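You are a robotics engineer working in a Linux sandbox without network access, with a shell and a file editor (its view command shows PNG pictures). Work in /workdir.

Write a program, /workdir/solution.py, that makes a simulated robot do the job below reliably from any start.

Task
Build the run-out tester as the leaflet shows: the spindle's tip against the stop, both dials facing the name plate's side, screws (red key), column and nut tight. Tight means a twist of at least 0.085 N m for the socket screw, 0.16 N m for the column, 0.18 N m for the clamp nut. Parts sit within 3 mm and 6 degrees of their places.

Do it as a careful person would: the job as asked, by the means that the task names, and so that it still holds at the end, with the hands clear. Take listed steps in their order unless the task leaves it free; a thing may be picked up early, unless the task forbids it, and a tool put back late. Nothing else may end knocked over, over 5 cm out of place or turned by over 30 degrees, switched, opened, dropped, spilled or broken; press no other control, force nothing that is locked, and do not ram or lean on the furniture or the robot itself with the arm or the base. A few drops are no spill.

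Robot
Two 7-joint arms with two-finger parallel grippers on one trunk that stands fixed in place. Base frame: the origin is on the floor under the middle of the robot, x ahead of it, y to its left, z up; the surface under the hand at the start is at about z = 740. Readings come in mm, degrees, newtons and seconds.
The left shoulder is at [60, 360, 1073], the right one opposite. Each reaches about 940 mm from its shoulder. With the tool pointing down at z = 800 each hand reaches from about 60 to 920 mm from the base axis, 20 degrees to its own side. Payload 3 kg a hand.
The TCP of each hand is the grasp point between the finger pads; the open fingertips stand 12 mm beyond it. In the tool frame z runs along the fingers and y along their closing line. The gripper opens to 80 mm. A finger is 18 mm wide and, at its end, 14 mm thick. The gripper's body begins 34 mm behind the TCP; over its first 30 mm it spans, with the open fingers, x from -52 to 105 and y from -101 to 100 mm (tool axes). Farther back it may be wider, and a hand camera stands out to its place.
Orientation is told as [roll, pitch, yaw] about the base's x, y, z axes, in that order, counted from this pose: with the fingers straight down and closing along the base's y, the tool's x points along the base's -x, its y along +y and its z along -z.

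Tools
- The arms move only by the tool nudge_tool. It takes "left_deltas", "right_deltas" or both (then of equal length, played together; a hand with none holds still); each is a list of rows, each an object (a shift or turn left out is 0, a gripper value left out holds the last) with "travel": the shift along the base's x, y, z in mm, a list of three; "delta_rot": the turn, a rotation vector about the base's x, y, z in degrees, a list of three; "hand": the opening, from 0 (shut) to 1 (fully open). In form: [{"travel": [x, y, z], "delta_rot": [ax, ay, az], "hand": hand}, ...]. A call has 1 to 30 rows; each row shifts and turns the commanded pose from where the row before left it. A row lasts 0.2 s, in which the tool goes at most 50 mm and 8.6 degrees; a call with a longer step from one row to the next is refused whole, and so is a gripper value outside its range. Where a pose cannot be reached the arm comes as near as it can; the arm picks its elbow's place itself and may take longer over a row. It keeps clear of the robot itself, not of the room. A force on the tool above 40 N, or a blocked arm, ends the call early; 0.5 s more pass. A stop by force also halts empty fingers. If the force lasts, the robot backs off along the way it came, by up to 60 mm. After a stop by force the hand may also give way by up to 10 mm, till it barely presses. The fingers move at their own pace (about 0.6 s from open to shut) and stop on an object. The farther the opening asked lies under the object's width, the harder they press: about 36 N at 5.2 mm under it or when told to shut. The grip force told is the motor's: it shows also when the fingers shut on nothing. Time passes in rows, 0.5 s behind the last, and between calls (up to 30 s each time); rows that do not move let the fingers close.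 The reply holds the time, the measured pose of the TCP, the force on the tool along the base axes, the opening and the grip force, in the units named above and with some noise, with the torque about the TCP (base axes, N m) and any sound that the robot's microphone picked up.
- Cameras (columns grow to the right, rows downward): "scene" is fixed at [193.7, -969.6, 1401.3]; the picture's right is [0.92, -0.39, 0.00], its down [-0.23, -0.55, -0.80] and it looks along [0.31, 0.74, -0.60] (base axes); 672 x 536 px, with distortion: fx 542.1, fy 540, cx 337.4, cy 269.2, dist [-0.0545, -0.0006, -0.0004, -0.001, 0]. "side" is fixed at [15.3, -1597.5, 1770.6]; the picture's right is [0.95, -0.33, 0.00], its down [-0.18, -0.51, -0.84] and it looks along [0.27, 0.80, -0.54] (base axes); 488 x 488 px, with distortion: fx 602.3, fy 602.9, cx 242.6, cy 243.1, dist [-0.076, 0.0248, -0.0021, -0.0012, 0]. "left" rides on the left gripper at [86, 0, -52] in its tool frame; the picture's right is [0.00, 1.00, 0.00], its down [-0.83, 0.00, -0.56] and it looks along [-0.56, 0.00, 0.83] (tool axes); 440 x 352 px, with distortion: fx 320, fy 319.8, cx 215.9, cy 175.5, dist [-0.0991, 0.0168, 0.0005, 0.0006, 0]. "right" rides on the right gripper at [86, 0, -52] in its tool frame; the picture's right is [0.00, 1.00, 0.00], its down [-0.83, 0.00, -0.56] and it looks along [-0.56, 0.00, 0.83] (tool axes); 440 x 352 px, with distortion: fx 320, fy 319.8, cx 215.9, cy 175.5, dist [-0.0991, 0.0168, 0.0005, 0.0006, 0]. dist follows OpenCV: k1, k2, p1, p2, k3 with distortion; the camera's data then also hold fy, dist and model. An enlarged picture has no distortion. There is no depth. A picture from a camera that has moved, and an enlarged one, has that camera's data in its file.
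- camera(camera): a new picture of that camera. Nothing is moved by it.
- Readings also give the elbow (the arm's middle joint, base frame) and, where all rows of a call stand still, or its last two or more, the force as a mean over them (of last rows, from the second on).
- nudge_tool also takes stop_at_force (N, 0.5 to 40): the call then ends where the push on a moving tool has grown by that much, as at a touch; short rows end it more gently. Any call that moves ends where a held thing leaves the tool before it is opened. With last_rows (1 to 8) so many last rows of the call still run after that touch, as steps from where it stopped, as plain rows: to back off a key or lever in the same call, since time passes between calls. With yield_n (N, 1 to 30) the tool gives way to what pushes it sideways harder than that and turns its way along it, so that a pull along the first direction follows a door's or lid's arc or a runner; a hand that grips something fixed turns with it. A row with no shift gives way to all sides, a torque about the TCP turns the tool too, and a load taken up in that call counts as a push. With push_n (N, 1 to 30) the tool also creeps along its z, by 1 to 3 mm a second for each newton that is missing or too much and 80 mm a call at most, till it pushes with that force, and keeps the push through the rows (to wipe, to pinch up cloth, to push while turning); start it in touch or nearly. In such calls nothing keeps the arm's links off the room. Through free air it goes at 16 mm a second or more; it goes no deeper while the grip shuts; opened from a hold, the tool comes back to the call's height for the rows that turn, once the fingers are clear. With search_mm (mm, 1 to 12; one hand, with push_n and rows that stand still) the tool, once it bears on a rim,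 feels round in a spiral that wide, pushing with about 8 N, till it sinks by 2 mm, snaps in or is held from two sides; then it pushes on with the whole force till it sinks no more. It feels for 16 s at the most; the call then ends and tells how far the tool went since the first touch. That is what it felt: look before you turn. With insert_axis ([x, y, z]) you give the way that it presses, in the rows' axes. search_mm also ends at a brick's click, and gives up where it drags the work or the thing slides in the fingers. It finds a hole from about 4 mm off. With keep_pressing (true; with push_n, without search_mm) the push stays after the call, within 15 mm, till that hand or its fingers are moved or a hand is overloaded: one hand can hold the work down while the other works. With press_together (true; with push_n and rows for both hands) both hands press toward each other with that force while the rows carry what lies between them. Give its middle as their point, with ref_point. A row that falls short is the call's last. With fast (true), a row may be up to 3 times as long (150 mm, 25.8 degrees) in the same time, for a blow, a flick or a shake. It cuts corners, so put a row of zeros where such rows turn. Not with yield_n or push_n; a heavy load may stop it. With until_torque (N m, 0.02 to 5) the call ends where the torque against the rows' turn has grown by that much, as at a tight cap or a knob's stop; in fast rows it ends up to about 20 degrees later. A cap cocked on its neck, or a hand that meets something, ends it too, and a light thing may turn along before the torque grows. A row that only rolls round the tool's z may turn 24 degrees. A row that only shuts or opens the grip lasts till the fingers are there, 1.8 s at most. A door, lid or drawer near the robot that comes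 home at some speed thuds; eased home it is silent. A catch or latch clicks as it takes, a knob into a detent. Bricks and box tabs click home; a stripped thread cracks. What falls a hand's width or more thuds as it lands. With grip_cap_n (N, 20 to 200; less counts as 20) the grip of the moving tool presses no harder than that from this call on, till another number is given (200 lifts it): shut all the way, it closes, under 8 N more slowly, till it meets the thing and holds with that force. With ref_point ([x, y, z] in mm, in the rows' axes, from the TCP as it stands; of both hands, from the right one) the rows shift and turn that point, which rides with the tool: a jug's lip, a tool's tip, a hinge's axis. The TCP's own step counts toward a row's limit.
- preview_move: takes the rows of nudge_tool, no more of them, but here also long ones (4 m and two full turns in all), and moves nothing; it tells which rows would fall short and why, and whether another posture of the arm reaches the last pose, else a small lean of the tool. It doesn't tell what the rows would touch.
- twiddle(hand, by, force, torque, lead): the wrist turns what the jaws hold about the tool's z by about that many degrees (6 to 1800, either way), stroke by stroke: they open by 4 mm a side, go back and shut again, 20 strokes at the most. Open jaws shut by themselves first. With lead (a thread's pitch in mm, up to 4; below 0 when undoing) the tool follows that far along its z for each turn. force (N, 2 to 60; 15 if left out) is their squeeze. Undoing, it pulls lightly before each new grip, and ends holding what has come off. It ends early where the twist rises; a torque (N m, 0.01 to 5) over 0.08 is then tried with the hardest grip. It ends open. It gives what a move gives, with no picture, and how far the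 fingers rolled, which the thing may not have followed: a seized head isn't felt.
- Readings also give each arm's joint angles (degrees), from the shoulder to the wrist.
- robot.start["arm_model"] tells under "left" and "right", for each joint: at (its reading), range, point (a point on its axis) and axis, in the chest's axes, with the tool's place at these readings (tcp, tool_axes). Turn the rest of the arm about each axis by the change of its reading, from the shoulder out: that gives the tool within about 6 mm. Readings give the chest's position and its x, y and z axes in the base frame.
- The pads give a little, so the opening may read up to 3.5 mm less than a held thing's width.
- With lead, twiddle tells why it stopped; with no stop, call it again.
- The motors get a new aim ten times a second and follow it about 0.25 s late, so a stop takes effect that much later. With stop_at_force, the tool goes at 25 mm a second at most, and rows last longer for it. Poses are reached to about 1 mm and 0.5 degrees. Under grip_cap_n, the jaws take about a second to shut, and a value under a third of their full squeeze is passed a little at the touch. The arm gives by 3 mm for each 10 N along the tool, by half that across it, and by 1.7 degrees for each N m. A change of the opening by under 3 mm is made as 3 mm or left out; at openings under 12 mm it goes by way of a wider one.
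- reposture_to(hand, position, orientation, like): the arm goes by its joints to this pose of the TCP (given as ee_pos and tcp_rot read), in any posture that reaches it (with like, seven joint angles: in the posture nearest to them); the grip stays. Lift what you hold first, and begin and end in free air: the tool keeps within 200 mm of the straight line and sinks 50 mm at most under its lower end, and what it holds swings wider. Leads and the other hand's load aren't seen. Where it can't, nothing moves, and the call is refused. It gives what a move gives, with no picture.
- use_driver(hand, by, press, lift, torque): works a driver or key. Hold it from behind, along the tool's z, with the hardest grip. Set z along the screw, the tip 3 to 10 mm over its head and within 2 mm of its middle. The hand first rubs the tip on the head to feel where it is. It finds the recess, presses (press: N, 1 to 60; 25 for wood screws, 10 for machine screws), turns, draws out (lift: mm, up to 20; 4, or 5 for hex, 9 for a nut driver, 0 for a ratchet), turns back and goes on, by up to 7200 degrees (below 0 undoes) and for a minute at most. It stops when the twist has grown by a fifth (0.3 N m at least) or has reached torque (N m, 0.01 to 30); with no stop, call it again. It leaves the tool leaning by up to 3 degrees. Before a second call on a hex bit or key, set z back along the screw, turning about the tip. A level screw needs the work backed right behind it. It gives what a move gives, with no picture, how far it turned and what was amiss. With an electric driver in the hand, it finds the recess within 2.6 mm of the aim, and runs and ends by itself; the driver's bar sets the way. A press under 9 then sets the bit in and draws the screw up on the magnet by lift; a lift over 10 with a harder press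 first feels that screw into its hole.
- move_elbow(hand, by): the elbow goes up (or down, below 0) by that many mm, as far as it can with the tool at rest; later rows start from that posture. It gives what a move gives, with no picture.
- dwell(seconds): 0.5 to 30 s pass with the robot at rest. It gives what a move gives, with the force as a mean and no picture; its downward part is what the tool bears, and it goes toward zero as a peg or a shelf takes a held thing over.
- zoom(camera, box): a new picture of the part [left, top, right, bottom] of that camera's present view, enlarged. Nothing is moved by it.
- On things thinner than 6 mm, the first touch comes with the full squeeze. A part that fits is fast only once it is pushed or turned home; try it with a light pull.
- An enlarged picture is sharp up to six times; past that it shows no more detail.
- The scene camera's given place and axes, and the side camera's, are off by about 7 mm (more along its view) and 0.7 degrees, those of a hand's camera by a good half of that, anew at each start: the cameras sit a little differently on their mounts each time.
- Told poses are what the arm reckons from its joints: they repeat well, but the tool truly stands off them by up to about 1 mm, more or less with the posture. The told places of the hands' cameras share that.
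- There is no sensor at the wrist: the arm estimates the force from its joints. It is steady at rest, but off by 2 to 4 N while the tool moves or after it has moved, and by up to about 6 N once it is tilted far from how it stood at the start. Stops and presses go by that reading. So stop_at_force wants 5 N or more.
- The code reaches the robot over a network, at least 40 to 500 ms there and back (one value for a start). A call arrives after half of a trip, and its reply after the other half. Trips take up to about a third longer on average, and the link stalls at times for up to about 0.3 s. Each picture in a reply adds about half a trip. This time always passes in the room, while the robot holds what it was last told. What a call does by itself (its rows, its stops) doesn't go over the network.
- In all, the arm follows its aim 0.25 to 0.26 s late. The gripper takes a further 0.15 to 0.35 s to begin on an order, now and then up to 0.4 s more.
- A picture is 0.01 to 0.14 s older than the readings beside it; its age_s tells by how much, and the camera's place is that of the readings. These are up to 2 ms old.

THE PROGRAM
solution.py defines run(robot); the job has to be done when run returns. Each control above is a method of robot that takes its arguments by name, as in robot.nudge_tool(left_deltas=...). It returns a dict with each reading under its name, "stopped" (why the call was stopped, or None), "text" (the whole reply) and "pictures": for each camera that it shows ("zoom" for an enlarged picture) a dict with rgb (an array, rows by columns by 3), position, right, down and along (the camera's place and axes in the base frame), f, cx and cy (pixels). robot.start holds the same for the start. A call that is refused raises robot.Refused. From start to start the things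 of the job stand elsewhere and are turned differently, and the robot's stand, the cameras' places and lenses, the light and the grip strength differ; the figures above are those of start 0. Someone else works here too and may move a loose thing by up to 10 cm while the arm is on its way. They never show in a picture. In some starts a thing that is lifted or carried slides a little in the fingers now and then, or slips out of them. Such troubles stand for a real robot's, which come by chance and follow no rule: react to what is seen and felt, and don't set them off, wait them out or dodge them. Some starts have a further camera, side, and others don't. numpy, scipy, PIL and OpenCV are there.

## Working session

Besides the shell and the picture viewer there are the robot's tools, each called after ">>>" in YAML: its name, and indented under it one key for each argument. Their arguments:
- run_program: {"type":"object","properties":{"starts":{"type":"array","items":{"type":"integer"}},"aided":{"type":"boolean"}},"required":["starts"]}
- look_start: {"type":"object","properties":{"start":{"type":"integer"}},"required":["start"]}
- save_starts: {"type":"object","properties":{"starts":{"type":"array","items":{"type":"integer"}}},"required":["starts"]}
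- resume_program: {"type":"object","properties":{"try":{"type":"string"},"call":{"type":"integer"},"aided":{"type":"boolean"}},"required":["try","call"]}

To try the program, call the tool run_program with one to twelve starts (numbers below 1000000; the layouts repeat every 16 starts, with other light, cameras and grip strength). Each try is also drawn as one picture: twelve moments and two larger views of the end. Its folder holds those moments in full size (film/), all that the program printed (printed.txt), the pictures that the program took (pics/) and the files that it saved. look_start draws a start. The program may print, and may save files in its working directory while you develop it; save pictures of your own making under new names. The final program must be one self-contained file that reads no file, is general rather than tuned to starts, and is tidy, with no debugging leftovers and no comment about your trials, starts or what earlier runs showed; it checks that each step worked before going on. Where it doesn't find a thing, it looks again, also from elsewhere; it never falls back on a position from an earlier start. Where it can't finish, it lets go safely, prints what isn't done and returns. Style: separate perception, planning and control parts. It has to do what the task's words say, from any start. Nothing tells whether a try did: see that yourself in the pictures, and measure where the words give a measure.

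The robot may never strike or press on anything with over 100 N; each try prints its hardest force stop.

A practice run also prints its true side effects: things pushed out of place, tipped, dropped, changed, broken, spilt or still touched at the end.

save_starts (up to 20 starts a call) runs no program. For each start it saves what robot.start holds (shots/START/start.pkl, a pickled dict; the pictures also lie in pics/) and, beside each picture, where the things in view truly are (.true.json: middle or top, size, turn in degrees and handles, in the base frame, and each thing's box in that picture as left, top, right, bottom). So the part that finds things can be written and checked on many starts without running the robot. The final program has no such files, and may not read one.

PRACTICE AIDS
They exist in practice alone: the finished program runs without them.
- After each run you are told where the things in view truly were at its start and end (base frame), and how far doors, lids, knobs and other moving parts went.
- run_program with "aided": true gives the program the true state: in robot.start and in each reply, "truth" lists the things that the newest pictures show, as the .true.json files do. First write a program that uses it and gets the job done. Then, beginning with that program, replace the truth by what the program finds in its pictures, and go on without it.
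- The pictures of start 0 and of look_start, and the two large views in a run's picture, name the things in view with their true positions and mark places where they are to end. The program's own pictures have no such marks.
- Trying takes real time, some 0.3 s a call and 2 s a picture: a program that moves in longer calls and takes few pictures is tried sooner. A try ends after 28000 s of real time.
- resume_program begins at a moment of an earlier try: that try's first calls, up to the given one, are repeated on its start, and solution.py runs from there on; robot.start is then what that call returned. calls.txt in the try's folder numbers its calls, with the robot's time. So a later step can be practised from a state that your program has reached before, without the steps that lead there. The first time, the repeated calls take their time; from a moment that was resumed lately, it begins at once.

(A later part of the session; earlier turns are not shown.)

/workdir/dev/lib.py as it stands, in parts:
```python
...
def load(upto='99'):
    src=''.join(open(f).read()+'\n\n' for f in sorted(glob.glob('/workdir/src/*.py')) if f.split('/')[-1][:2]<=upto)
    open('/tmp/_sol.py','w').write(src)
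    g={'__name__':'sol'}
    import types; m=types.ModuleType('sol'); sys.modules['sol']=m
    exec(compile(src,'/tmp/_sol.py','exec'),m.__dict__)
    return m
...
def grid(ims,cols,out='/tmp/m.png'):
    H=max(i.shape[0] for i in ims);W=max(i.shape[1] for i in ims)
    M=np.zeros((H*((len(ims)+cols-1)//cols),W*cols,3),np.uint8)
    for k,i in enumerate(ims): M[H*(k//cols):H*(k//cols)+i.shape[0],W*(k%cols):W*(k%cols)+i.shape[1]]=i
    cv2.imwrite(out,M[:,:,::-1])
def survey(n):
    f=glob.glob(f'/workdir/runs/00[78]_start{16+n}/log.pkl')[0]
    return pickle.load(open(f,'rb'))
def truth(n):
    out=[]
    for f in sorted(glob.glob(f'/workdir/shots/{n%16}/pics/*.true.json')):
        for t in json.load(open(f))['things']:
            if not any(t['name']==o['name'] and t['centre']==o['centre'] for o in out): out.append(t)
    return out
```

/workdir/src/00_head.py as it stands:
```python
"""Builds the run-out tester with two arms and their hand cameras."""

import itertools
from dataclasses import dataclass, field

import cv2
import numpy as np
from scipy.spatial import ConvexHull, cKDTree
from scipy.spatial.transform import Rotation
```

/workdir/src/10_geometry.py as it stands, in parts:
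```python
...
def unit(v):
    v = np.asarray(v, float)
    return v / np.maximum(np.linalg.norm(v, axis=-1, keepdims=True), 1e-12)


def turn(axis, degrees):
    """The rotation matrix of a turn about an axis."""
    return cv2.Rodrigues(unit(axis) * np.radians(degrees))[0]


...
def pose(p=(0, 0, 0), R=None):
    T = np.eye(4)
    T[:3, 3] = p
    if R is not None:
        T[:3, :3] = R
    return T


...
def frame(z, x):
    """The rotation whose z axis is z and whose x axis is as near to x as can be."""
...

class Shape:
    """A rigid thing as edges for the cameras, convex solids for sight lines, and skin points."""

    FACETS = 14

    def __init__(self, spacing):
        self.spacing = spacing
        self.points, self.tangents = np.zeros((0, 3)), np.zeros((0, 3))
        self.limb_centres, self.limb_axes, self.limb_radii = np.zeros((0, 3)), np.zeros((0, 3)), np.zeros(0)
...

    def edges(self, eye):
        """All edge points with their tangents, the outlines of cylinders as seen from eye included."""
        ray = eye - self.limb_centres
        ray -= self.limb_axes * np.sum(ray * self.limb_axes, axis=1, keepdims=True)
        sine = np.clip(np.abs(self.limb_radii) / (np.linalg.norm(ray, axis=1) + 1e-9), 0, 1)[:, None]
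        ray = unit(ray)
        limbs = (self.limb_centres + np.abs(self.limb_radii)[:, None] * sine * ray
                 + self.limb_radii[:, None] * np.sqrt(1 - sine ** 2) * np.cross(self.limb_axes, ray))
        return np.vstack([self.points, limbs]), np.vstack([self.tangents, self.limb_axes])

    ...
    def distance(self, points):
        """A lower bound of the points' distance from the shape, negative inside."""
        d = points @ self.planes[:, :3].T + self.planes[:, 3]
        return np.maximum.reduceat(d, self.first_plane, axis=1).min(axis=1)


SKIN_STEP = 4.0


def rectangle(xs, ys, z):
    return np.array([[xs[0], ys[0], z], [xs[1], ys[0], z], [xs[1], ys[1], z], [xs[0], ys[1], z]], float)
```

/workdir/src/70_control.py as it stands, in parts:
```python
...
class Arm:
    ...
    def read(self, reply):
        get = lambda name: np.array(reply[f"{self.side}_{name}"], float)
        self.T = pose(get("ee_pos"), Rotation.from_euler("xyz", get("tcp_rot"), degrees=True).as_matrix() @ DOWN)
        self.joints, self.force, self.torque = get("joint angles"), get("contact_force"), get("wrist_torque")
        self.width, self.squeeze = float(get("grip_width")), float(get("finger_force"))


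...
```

```bash
cd /workdir; cat > /tmp/a.py <<'E'
import sys; sys.path.insert(0,'dev'); from lib import *
for n in range(16):
    T=truth(n); d=survey(n)
    s=f'{n:2d} '
    for nm in ('tester base','gauge arm','guide rod','run-out tester leaflet'):
        t=next((t for t in T+d['truth'] if t['name']==nm),None)
        s+=f"{nm[:6]} {[int(c) for c in t['centre'][:2]]} {int(t['yaw'])} | " if t else f'{nm[:6]} - | '
    known={'tester base','gauge arm','guide rod','run-out tester leaflet','vee block','end stop','test spindle','height sleeve','thrust washer','dial indicator','socket screw','column','clamp nut'}
    s+=str([(t['name'],[int(c) for c in t['centre']]) for t in {(t['name']):t for t in T+d['truth'] if t['name'] not in known and 'key' not in t['name']}.values()])
    print(s)
ims=[cv2.imread(glob.glob(f'shots/{n}/pics/*scene.png')[0])[:,:,::-1] for n in (1,3,4,6,8,13)]
grid(ims,3)
E
python /tmp/a.py
```

```text
 0 tester [395, -119] 90 | gauge  [325, -364] -179 | guide  [436, 68] -95 | run-ou [775, -421] -81 | [('gauge board', [418, -417, 768])]
 1 tester [414, 79] -13 | gauge  [330, -166] 172 | guide  [450, 293] -83 | run-ou - | []
 2 tester [450, 22] 127 | gauge  [322, -213] 180 | guide  [429, 231] -91 | run-ou - | [('gauge board', [414, -267, 768]), ('navy work t-shirt', [692, 103, 784])]
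 3 tester [383, -37] 88 | gauge  [343, -288] -175 | guide  [439, 182] -93 | run-ou [731, -370] -88 | [('gauge board', [440, -334, 768])]
 4 tester [451, 73] 9 | gauge  [399, -188] 177 | guide  [509, 277] -87 | run-ou - | []
 5 tester [425, 64] -59 | gauge  [366, -178] -180 | guide  [468, 287] -93 | run-ou - | []
 6 tester [561, -5] -175 | gauge  [423, -260] 180 | guide  [549, 239] -83 | run-ou - | [('navy work t-shirt', [792, 103, 784]), ('gauge board', [515, -313, 768])]
 7 tester [579, 47] -95 | gauge  [524, -193] 178 | guide  [636, 273] -93 | run-ou - | [('vee board', [616, 360, 770])]
 8 tester [527, -5] 99 | gauge  [424, -226] -179 | guide  [534, 225] -97 | run-ou - | [('navy work t-shirt', [792, 103, 784]), ('gauge board', [515, -280, 768])]
 9 tester [510, 56] -12 | gauge  [402, -196] 179 | guide  [567, 283] -89 | run-ou - | []
10 tester [437, -49] -146 | gauge  [317, -289] 176 | guide  [435, 188] -87 | run-ou [737, -355] -91 | [('navy work t-shirt', [692, 53, 784]), ('gauge board', [405, -349, 768])]
11 tester [444, 46] -163 | gauge  [314, -164] 179 | guide  [435, 273] -89 | run-ou [768, -233] -74 | [('navy work t-shirt', [692, 153, 784]), ('gauge board', [405, -220, 768])]
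12 tester [449, 22] -12 | gauge  [354, -225] 179 | guide  [481, 217] -87 | run-ou - | []
13 tester [457, 20] -14 | gauge  [340, -206] 176 | guide  [429, 238] -95 | run-ou [757, -337] -84 | [('navy work t-shirt', [692, 103, 784]), ('gauge board', [428, -266, 768])]
14 tester [528, 27] -69 | gauge  [439, -233] 176 | guide  [551, 235] -88 | run-ou - | []
15 tester [485, -37] 141 | gauge  [371, -271] 176 | guide  [495, 162] -88 | run-ou - | [('gauge board', [460, -330, 768])]
```

View /tmp/m.png

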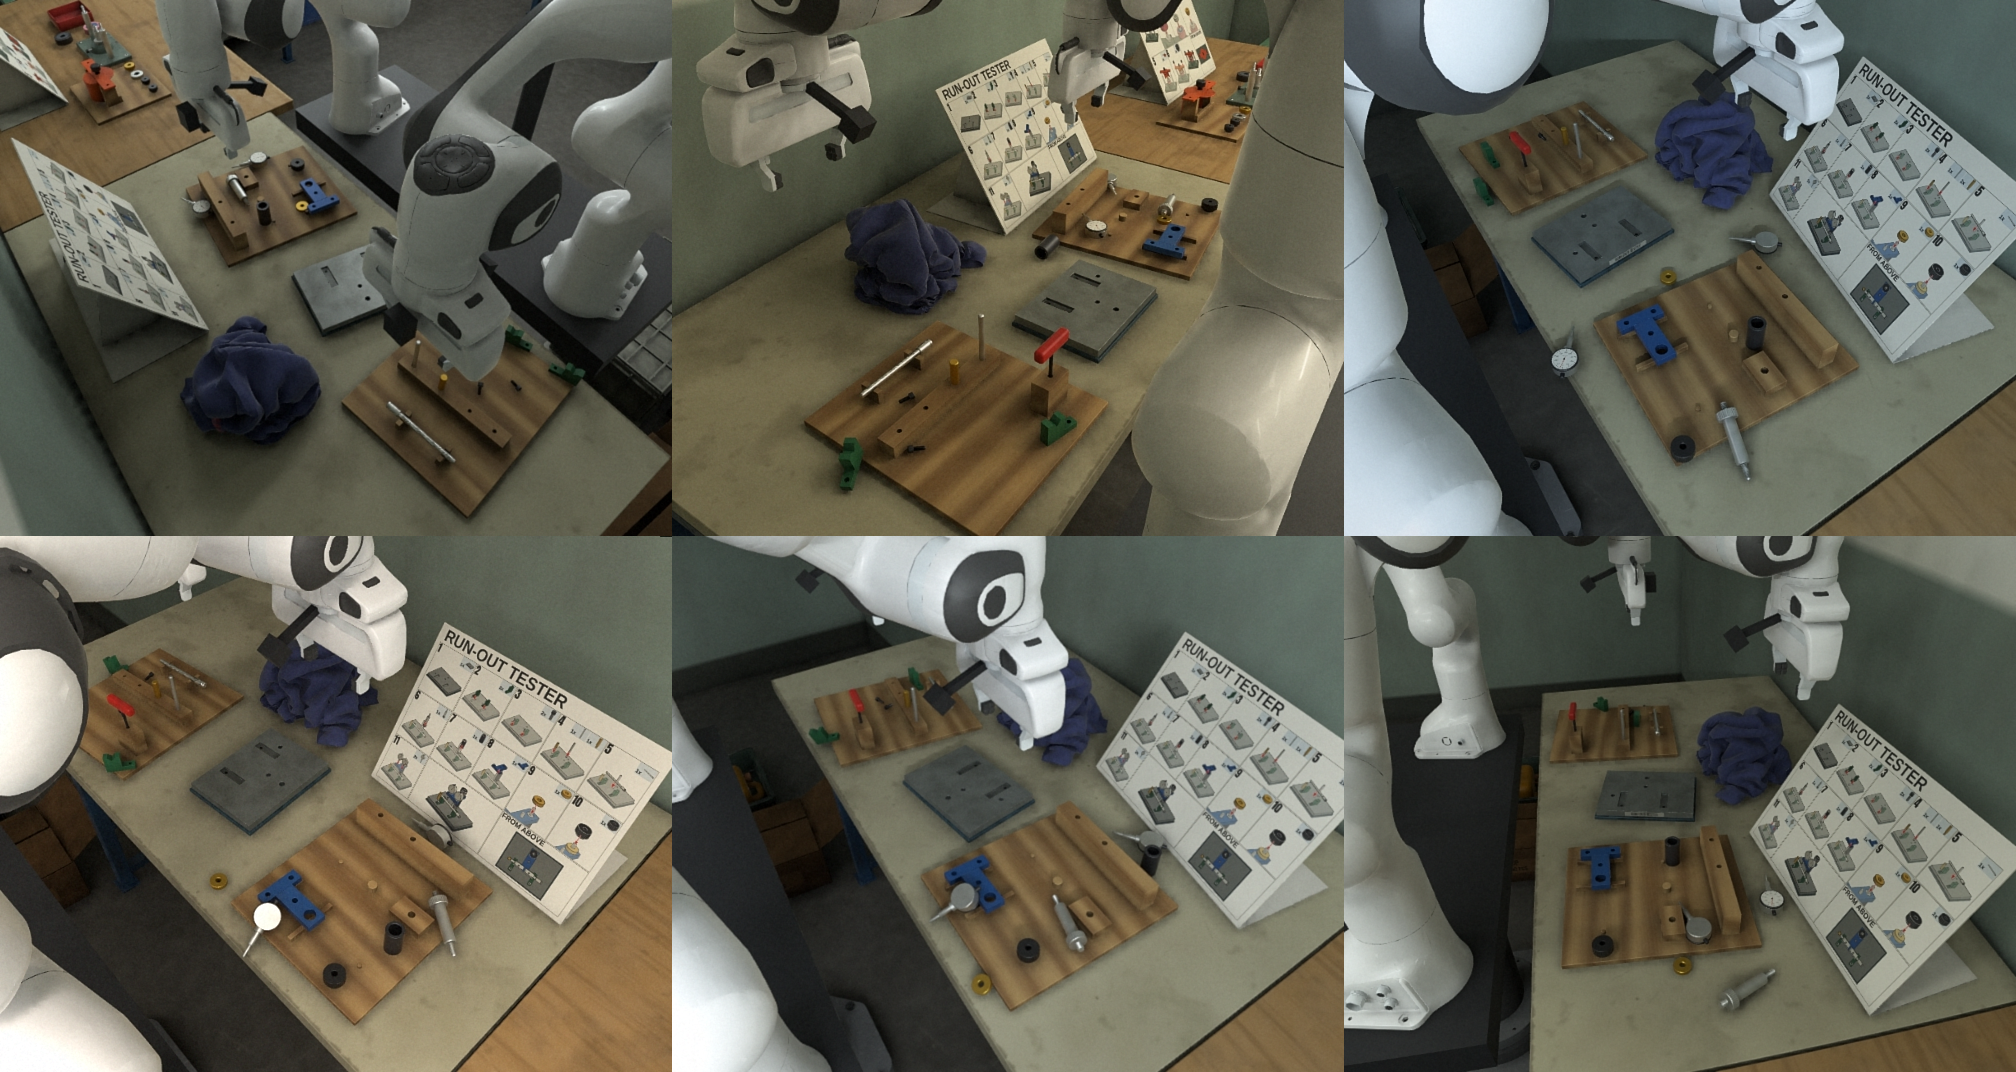

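```bash
cd /workdir; python - <<'E'
s=open('src/10_geometry.py').read()
i=s.index('class Shape:')
head=s[:i]
head+='''def rectangle(xs, ys, z):
    return np.array([[xs[0], ys[0], z], [xs[1], ys[0], z], [xs[1], ys[1], z], [xs[0], ys[1], z]], float)


def thinned(points, step):
    """One point for each cell of a grid."""
    return points[np.unique(np.floor(points / step).astype(int), axis=0, return_index=True)[1]]


def scatter(triangles, count):
    """Points spread evenly over triangles, and the number of the triangle that each lies on."""
    a, b, c = triangles.transpose(1, 0, 2)
    areas = np.cumsum(np.linalg.norm(np.cross(b - a, c - a), axis=1))
    k = np.arange(count) + 0.5
    on = np.searchsorted(areas, k / count * areas[-1])
    u, v = np.sqrt(k * 0.754878 % 1)[:, None], (k * 0.569840 % 1)[:, None]
    return a[on] * (1 - u) + b[on] * u * (1 - v) + c[on] * u * v, on


class Shape:
    """A rigid thing: edges and coloured spots for the cameras, convex solids for sight lines and room."""

    FACETS = 14

    def __init__(self, spacing, colour):
        self.spacing, self.colour = spacing, colour
        self.points, self.tangents = np.zeros((0, 3)), np.zeros((0, 3))
        self.limb_centres, self.limb_axes, self.limb_radii = np.zeros((0, 3)), np.zeros((0, 3)), np.zeros(0)
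        self.planes, self.first_plane = np.zeros((0, 4)), []
        self.solids = []

    def paint(self, colour):
        """Sets the colour of the solids that are added next."""
        self.colour = colour
        return self

    def _steps(self, length, least=1):
        n = max(least, int(round(length / self.spacing)))
        return (np.arange(n) + 0.5) / n

    def _edge(self, points, tangents):
        self.points = np.vstack([self.points, points])
        self.tangents = np.vstack([self.tangents, np.broadcast_to(tangents, np.shape(points))])

    def solid(self, corners):
        hull = ConvexHull(corners)
        self.first_plane.append(len(self.planes))
        self.planes = np.vstack([self.planes, np.unique(hull.equations.round(4), axis=0)])
        self.solids.append((hull, self.colour))
        return self

    def line(self, a, b):
        a, b = np.asarray(a, float), np.asarray(b, float)
        self._edge(a + np.outer(self._steps(np.linalg.norm(b - a)), b - a), unit(b - a))
        return self

    def loop(self, corners):
        for a, b in zip(corners, np.roll(corners, -1, axis=0)):
            self.line(a, b)
        return self

    def circle(self, centre, radius, axis=Z):
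        R = frame(axis, X)
        a = 2 * np.pi * self._steps(2 * np.pi * radius, least=12)
        self._edge(centre + radius * (np.outer(np.cos(a), R[:, 0]) + np.outer(np.sin(a), R[:, 1])),
                   np.outer(-np.sin(a), R[:, 0]) + np.outer(np.cos(a), R[:, 1]))
        return self

    def prism(self, outline, along, pieces=None):
        """An outline swept along a vector; pieces lists its convex parts by corner numbers."""
        outline = np.asarray(outline, float)
        self.loop(outline).loop(outline + along)
        for corner in outline:
            self.line(corner, corner + along)
        for piece in pieces or [range(len(outline))]:
            self.solid(np.vstack([outline[list(piece)], outline[list(piece)] + along]))
        return self

    def box(self, xs, ys, zs):
        return self.prism(rectangle(xs, ys, zs[0]), Z * (zs[1] - zs[0]))

    def turned(self, *sections, centre=(0, 0, 0), axis=Z):
        """Coaxial cylinders, each as (radius, from, to, chamfer at from, chamfer at to)."""
        R, centre = frame(axis, X), np.asarray(centre, float)
        a = 2 * np.pi * np.arange(self.FACETS) / self.FACETS
        ring = np.outer(np.cos(a), R[:, 0]) + np.outer(np.sin(a), R[:, 1])
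        for radius, z0, z1, c0, c1 in sections:
            for r, z in ((radius - c0 / 2, z0 + c0 / 2), (radius - c1 / 2, z1 - c1 / 2)):
                self.circle(centre + z * R[:, 2], r, axis)
            rims = [(radius - c0, z0), (radius, z0 + c0), (radius, z1 - c1), (radius - c1, z1)]
            self.solid(np.vstack([centre + z * R[:, 2] + r * ring for r, z in rims]))
            along = z0 + c0 + (z1 - c1 - z0 - c0) * self._steps(z1 - c1 - z0 - c0)
            for side in (radius, -radius):
                self.limb_centres = np.vstack([self.limb_centres, centre + np.outer(along, R[:, 2])])
                self.limb_axes = np.vstack([self.limb_axes, np.tile(R[:, 2], (len(along), 1))])
                self.limb_radii = np.append(self.limb_radii, np.full(len(along), side))
        return self

    @cached_property
    def corners(self):
        return np.vstack([hull.points[hull.vertices] for hull, _ in self.solids])

    @cached_property
    def centre(self):
        return (self.corners.min(0) + self.corners.max(0)) / 2

    @cached_property
    def radius(self):
        return float(np.linalg.norm(self.corners - self.centre, axis=1).max())

    @cached_property
    def skin(self):
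        """Points all over the surface, some 3 mm apart on small things, and on all edges."""
        step = 3.0 if self.radius < 100 else 6.0
        faces = [scatter(hull.points[hull.simplices], int(2 * hull.area / step ** 2))[0] for hull, _ in self.solids]
        return np.vstack([thinned(np.vstack(faces), step), thinned(np.vstack([self.corners, self.points]), 2.0)])

    @cached_property
    def spots(self):
        """Spots on the outside: their places, normals and colours, and the area that each stands for."""
        triangles = np.vstack([hull.points[hull.simplices] for hull, _ in self.solids])
        normals = np.vstack([hull.equations[:, :3] for hull, _ in self.solids])
        colours = np.concatenate([np.full(len(hull.simplices), colour) for hull, colour in self.solids])
        points, on = scatter(triangles, 360)
        outside = self.distance(points + 0.1 * normals[on]) > 0.05
        area = sum(hull.area for hull, _ in self.solids) / len(points)
        return points[outside], normals[on][outside], colours[on][outside], area

'''
j=s.index('    def edges(self, eye)'); k=s.index('SKIN_STEP = 4.0')
open('src/10_geometry.py','w').write(head+s[j:k].rstrip()+'\n')
h=open('src/00_head.py').read().replace('from dataclasses import dataclass, field\n','from dataclasses import dataclass, field\nfrom functools import cached_property, lru_cache\n')
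open('src/00_head.py','w').write(h)
E
cat > src/20_models.py <<'E'
# ======================================================================================
# Models: the kit, its surroundings and the hand. A part's z axis points up once it is built in
# ======================================================================================

DARK, LIGHT, GREEN, GOLD, BLUE, RED, WOOD, BENCH = range(8)

TABLE_Z, BOARD_Z, BASE_Z = 740.0, 750.0, 762.0
POCKET_XS, POCKET_DEPTH, VEE_Y, SCREW_Y = (-50.0, 38.0), 5.0, -22.0, -51.0
COLUMN_XY, ROD_XY, STOP_XY = (-6.0, 48.0), (-6.0, 14.0), (-72.5, VEE_Y)


def base_shape():
    shape = Shape(3, LIGHT).box((-100, 100), (-75, 75), (-14, 0)).paint(DARK).box((-104, 104), (-79, 79), (-22, -14))
    shape.spacing = 1.5
    for x in POCKET_XS:
        shape.loop(rectangle((x - 7.3, x + 7.3), (-60.3, -6.7), 0))
    for xy, radius in ((COLUMN_XY, 4.9), (ROD_XY, 4.1), (STOP_XY, 4.1)):
        shape.circle(np.array([*xy, 0]), radius)
    return shape


def vee_board_shape():
    shape = Shape(4, WOOD).box((-135, 135), (-155, 155), (-10, 0))
    shape.box((-110, 110), (11, 39), (0, 20.5)).box((60, 110), (-104, -76), (0, 50))
    for x, ys in itertools.product((-50, 34), ((94, 104.5), (115.5, 126))):
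        shape.box((x - 4, x + 4), ys, (0, 25))
    shape.spacing = 2
    return shape.circle(np.array([-85, 25, 20.5]), 3.3).circle(np.array([-35, 25, 20.5]), 3.3)


def gauge_board_shape():
    shape = Shape(4, WOOD).box((-135, 135), (-155, 155), (-10, 0))
    shape.box((-110, 110), (96.5, 124.5), (0, 46)).box((50, 110), (2, 38), (0, 16.5))
    for x in (-86.5, -20):
        shape.box((x - 4, x + 4), (-135, -50.5), (0, 10))
    shape.spacing = 2
    for x, y, radius, height in ((0, 20, 8, 12), (-70, 20, 3.5, 5), (80.5, -90.5, 3.5, 5)):
        shape.turned((radius, 0, height, 0, 0), centre=(x, y, 0))
    for centre, radius in (((-70, 110.5, 46), 4.5), ((0, 110.5, 46), 4.5), ((80, 20, 16.5), 5.4)):
        shape.circle(np.array(centre), radius)
    return shape


def leaflet_shape():
    sheet = rectangle((-210, 210), (0, 297), 0) @ turn(X, 63).T
    return Shape(8, LIGHT).loop(sheet).solid(np.vstack([sheet, rectangle((-210, 210), (0, 135), 0)]))


def vee_shape():
    profile = [(15, 0), (15, 34), (7, 34), (0, 27), (-7, 34), (-15, 34), (-15, 9.4), (-38, 9.4), (-38, 0)]
    shape = Shape(1.2, GREEN).prism([(-7, y, z) for y, z in profile], X * 14, [(0, 1, 2, 3), (0, 3, 4, 5, 6), (0, 6, 7, 8)])
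    return shape.circle(np.array([0, -29, 9.4]), 3.3).circle(np.array([0, -29, 0]), 3.3)


def arm_shape():
    outline = [(-16, 16), (16, 16), (16, -60), (36, -60), (36, -80), (-36, -80), (-36, -60), (-16, -60)]
    shape = Shape(2, BLUE).prism([(x, y, 0) for x, y in outline], Z * 12, [(0, 1, 2, 7), (3, 4, 5, 6)])
    for (x, y, radius), z in itertools.product(((0, 0, 9.3), (0, -34, 4.3), (-23, -70, 4.2), (23, -70, 4.2)), (0, 12)):
        shape.circle(np.array([x, y, z]), radius)
    return shape


def dial_shape():
    shape = Shape(1.5, LIGHT).turned((20, -9, 6.6, 0.7, 0), (18.8, 8.5, 9.2, 0, 0), axis=-Y)
    shape.turned((7, -26, -19, 0.4, 0), (4, -48, -26, 0.8, 0), (1.6, -68, -48, 1, 0))
    return shape.paint(DARK).turned((21, 6.6, 9, 0, 0.4), axis=-Y).turned((3.25, 19.5, 28, 0, 0.5))


def key_shape():
    profile = [(-7.5, 100), (-4.5, 97), (4.5, 97), (7.5, 100), (7.5, 109), (4.5, 112), (-4.5, 112), (-7.5, 109)]
    shape = Shape(2, RED).solid(np.array([(x, y, z) for x in (-33, 33) for y, z in profile]))
    shape.turned((7.6, -33, 33, 3, 3), centre=(0, 0, 104.5), axis=X)
    return shape.paint(DARK).turned((2.6, 0, 97, 0, 0))


def ring_shape(colour, bore, *sections):
    shape = Shape(1.2, colour).turned(*sections)
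    return shape.circle(Z * sections[0][1], bore).circle(Z * sections[-1][2], bore)


@dataclass(eq=False)
class Kind:
    """A sort of thing. round: alike all round its z axis; reversible: alike at both ends."""
    name: str
    shape: Shape
    colour: int
    count: int = 1
    round: bool = False
    reversible: bool = False


BASE = Kind("base", base_shape(), LIGHT)
VEE_BOARD = Kind("vee board", vee_board_shape(), WOOD)
GAUGE_BOARD = Kind("gauge board", gauge_board_shape(), WOOD)
LEAFLET = Kind("leaflet", leaflet_shape(), LIGHT)
VEE = Kind("vee block", vee_shape(), GREEN, count=2)
SCREW = Kind("socket screw", Shape(0.7, DARK).turned((2.85, 0, 16, 0.8, 0), (4.95, 16, 22, 0.3, 0.5)),
             DARK, count=2, round=True)
KEY = Kind("key", key_shape(), RED)
ROD = Kind("guide rod", Shape(1.5, LIGHT).turned((4, 0, 100, 1, 1)), LIGHT, round=True, reversible=True)
STOP = Kind("end stop", Shape(1.2, GOLD).turned((4, 0, 14, 1, 0), (6, 14, 52, 0, 0.8)), GOLD, round=True)
SPINDLE = Kind("spindle", Shape(1.5, LIGHT).turned((4, 0, 114, 1, 0), (5.9, 114, 140, 0.5, 1)), LIGHT, round=True)
COLUMN = Kind("column", Shape(1.5, LIGHT).turned((4.8, -12.5, 0, 1, 0), (14.3, 0, 12, 0.7, 0.7), (9, 12, 73, 0, 1),
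                                                 (3.8, 73, 94, 0, 1)), LIGHT, round=True)
SLEEVE = Kind("sleeve", ring_shape(DARK, 9.4, (14, 0, 50, 0.6, 0.6)), DARK, round=True, reversible=True)
ARM = Kind("gauge arm", arm_shape(), BLUE)
WASHER = Kind("washer", ring_shape(GOLD, 4.4, (14, 0, 8, 0.6, 0.6)), GOLD, round=True, reversible=True)
NUT = Kind("clamp nut", ring_shape(DARK, 4.1, (10, 0, 5, 0.5, 0), (16.2, 5, 20, 0.7, 0.7)), DARK, round=True)
DIAL = Kind("dial", dial_shape(), LIGHT, count=2)
PARTS = (ARM, KEY, VEE, STOP, WASHER, DIAL, COLUMN, SPINDLE, ROD, SLEEVE, NUT, SCREW)

# Where the boards hold a part when it is stowed.
HOLDERS = {
    KEY: (VEE_BOARD, pose((85, -90, 0))),
    ROD: (VEE_BOARD, pose((85, 25, 0))),
    STOP: (VEE_BOARD, pose((25, 25, 6))),
    SPINDLE: (VEE_BOARD, pose((-70, 110, 20), frame(X, Y))),
    ARM: (GAUGE_BOARD, pose((-20, -92.5, 10), turn(Z, -90))),
}


@lru_cache(maxsize=None)
def hand_shape(opening):
    """The gripper, its camera and the last link, in the tool's frame."""
    shape = Shape(3, DARK)
    for sign in (-1, 1):
        def slab(half_x, inner, outer, z):
            return rectangle((-half_x, half_x), (sign * (opening / 2 + inner), sign * (opening / 2 + outer)), z)
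        shape.solid(np.vstack([slab(6.5, 0, 13, 12), slab(9, 0, 14.5, 9.5), slab(9, 0, 14.5, -6)]))
        shape.solid(np.vstack([slab(9, 6, 14.5, -6), slab(10.5, 16, 26, -23)]))
        shape.solid(np.vstack([slab(10.5, 11, 26, -23), slab(10.5, 11, 26, -34)]))
    shape.box((-21, 21), (-102, 102), (-100, -34)).box((-52, -21), (-15, 15), (-100, -40))
    shape.solid(np.array([(x, y, z) for y in (-14, 14) for x, z in ((90, -46), (112, -68), (96, -83), (73, -62))]))
    shape.solid(np.array([(x, y, z) for y in (-7, 7) for x, z in ((21, -89), (21, -104), (80, -66), (85, -78))]))
    shape.turned((46, -215, -100, 0, 0)).box((-15, 15), (-104, -60), (-122, -100))
    return shape.solid(np.vstack([rectangle((0, 100), (-32, 32), z) for z in (-148, -110)]) @ turn(Z, 135).T)
E
cat > /tmp/a.py <<'E'
import sys,time; sys.path.insert(0,'dev'); from lib import *
t=time.time(); S=load('30'); from sol import *
print(time.time()-t)
for k in (BASE,VEE_BOARD,GAUGE_BOARD,LEAFLET)+PARTS:
    t=time.time(); print(k.name,len(k.shape.points),len(k.shape.planes),len(k.shape.skin),len(k.shape.spots[0]),round(k.shape.radius),round(time.time()-t,2))
h=hand_shape(80); print(len(h.skin),len(h.planes))
E
python /tmp/a.py
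```

```text
0.2328948974609375
base 1227 12 4227 206 131 0.01
vee board 1184 42 6773 330 208 0.01
gauge board 1343 78 7082 329 207 0.01
leaflet 178 5 9394 360 257 0.01
gauge arm 522 12 1820 336 60 0.0
key 62 70 725 236 65 0.0
vee block 442 19 878 265 32 0.0
end stop 99 60 264 340 27 0.0
washer 190 44 321 360 14 0.0
dial 639 196 1204 195 48 0.0
column 258 134 954 324 53 0.0
spindle 79 74 497 352 70 0.0
guide rod 30 44 321 360 50 0.0
sleeve 242 44 768 360 28 0.0
clamp nut 311 74 615 303 19 0.0
socket screw 133 74 128 331 12 0.0
4828 94
```

```bash
cd /workdir; cat > /tmp/a.py <<'E'
import sys,time; sys.path.insert(0,'dev'); from lib import *
S=load('30'); from sol import *
ims=[]
for n,i in ((1,3),(12,3),(6,3),(10,2),(9,2),(13,5)):
    d=survey(n); rgb=d['log'][i]['pic']['rgb']
    l=np.log(cv2.GaussianBlur(rgb.astype(np.float32),(0,0),1.0)+4)
    a=l[...,0]-l[...,2]; b=l[...,1]-(l[...,0]+l[...,2])/2; v=l.mean(-1)
    cm=lambda x,lo,hi: cv2.applyColorMap(np.clip((x-lo)/(hi-lo)*255,0,255).astype(np.uint8),cv2.COLORMAP_TURBO)[:,:,::-1]
    if n in (1,12,10,13): ims+=[rgb,cm(a,-.4,1.6),cm(b,-.2,.4),cm(v,2.5,5.5)]
grid(ims,4)
E
python /tmp/a.py
```

```text
(no output)
```

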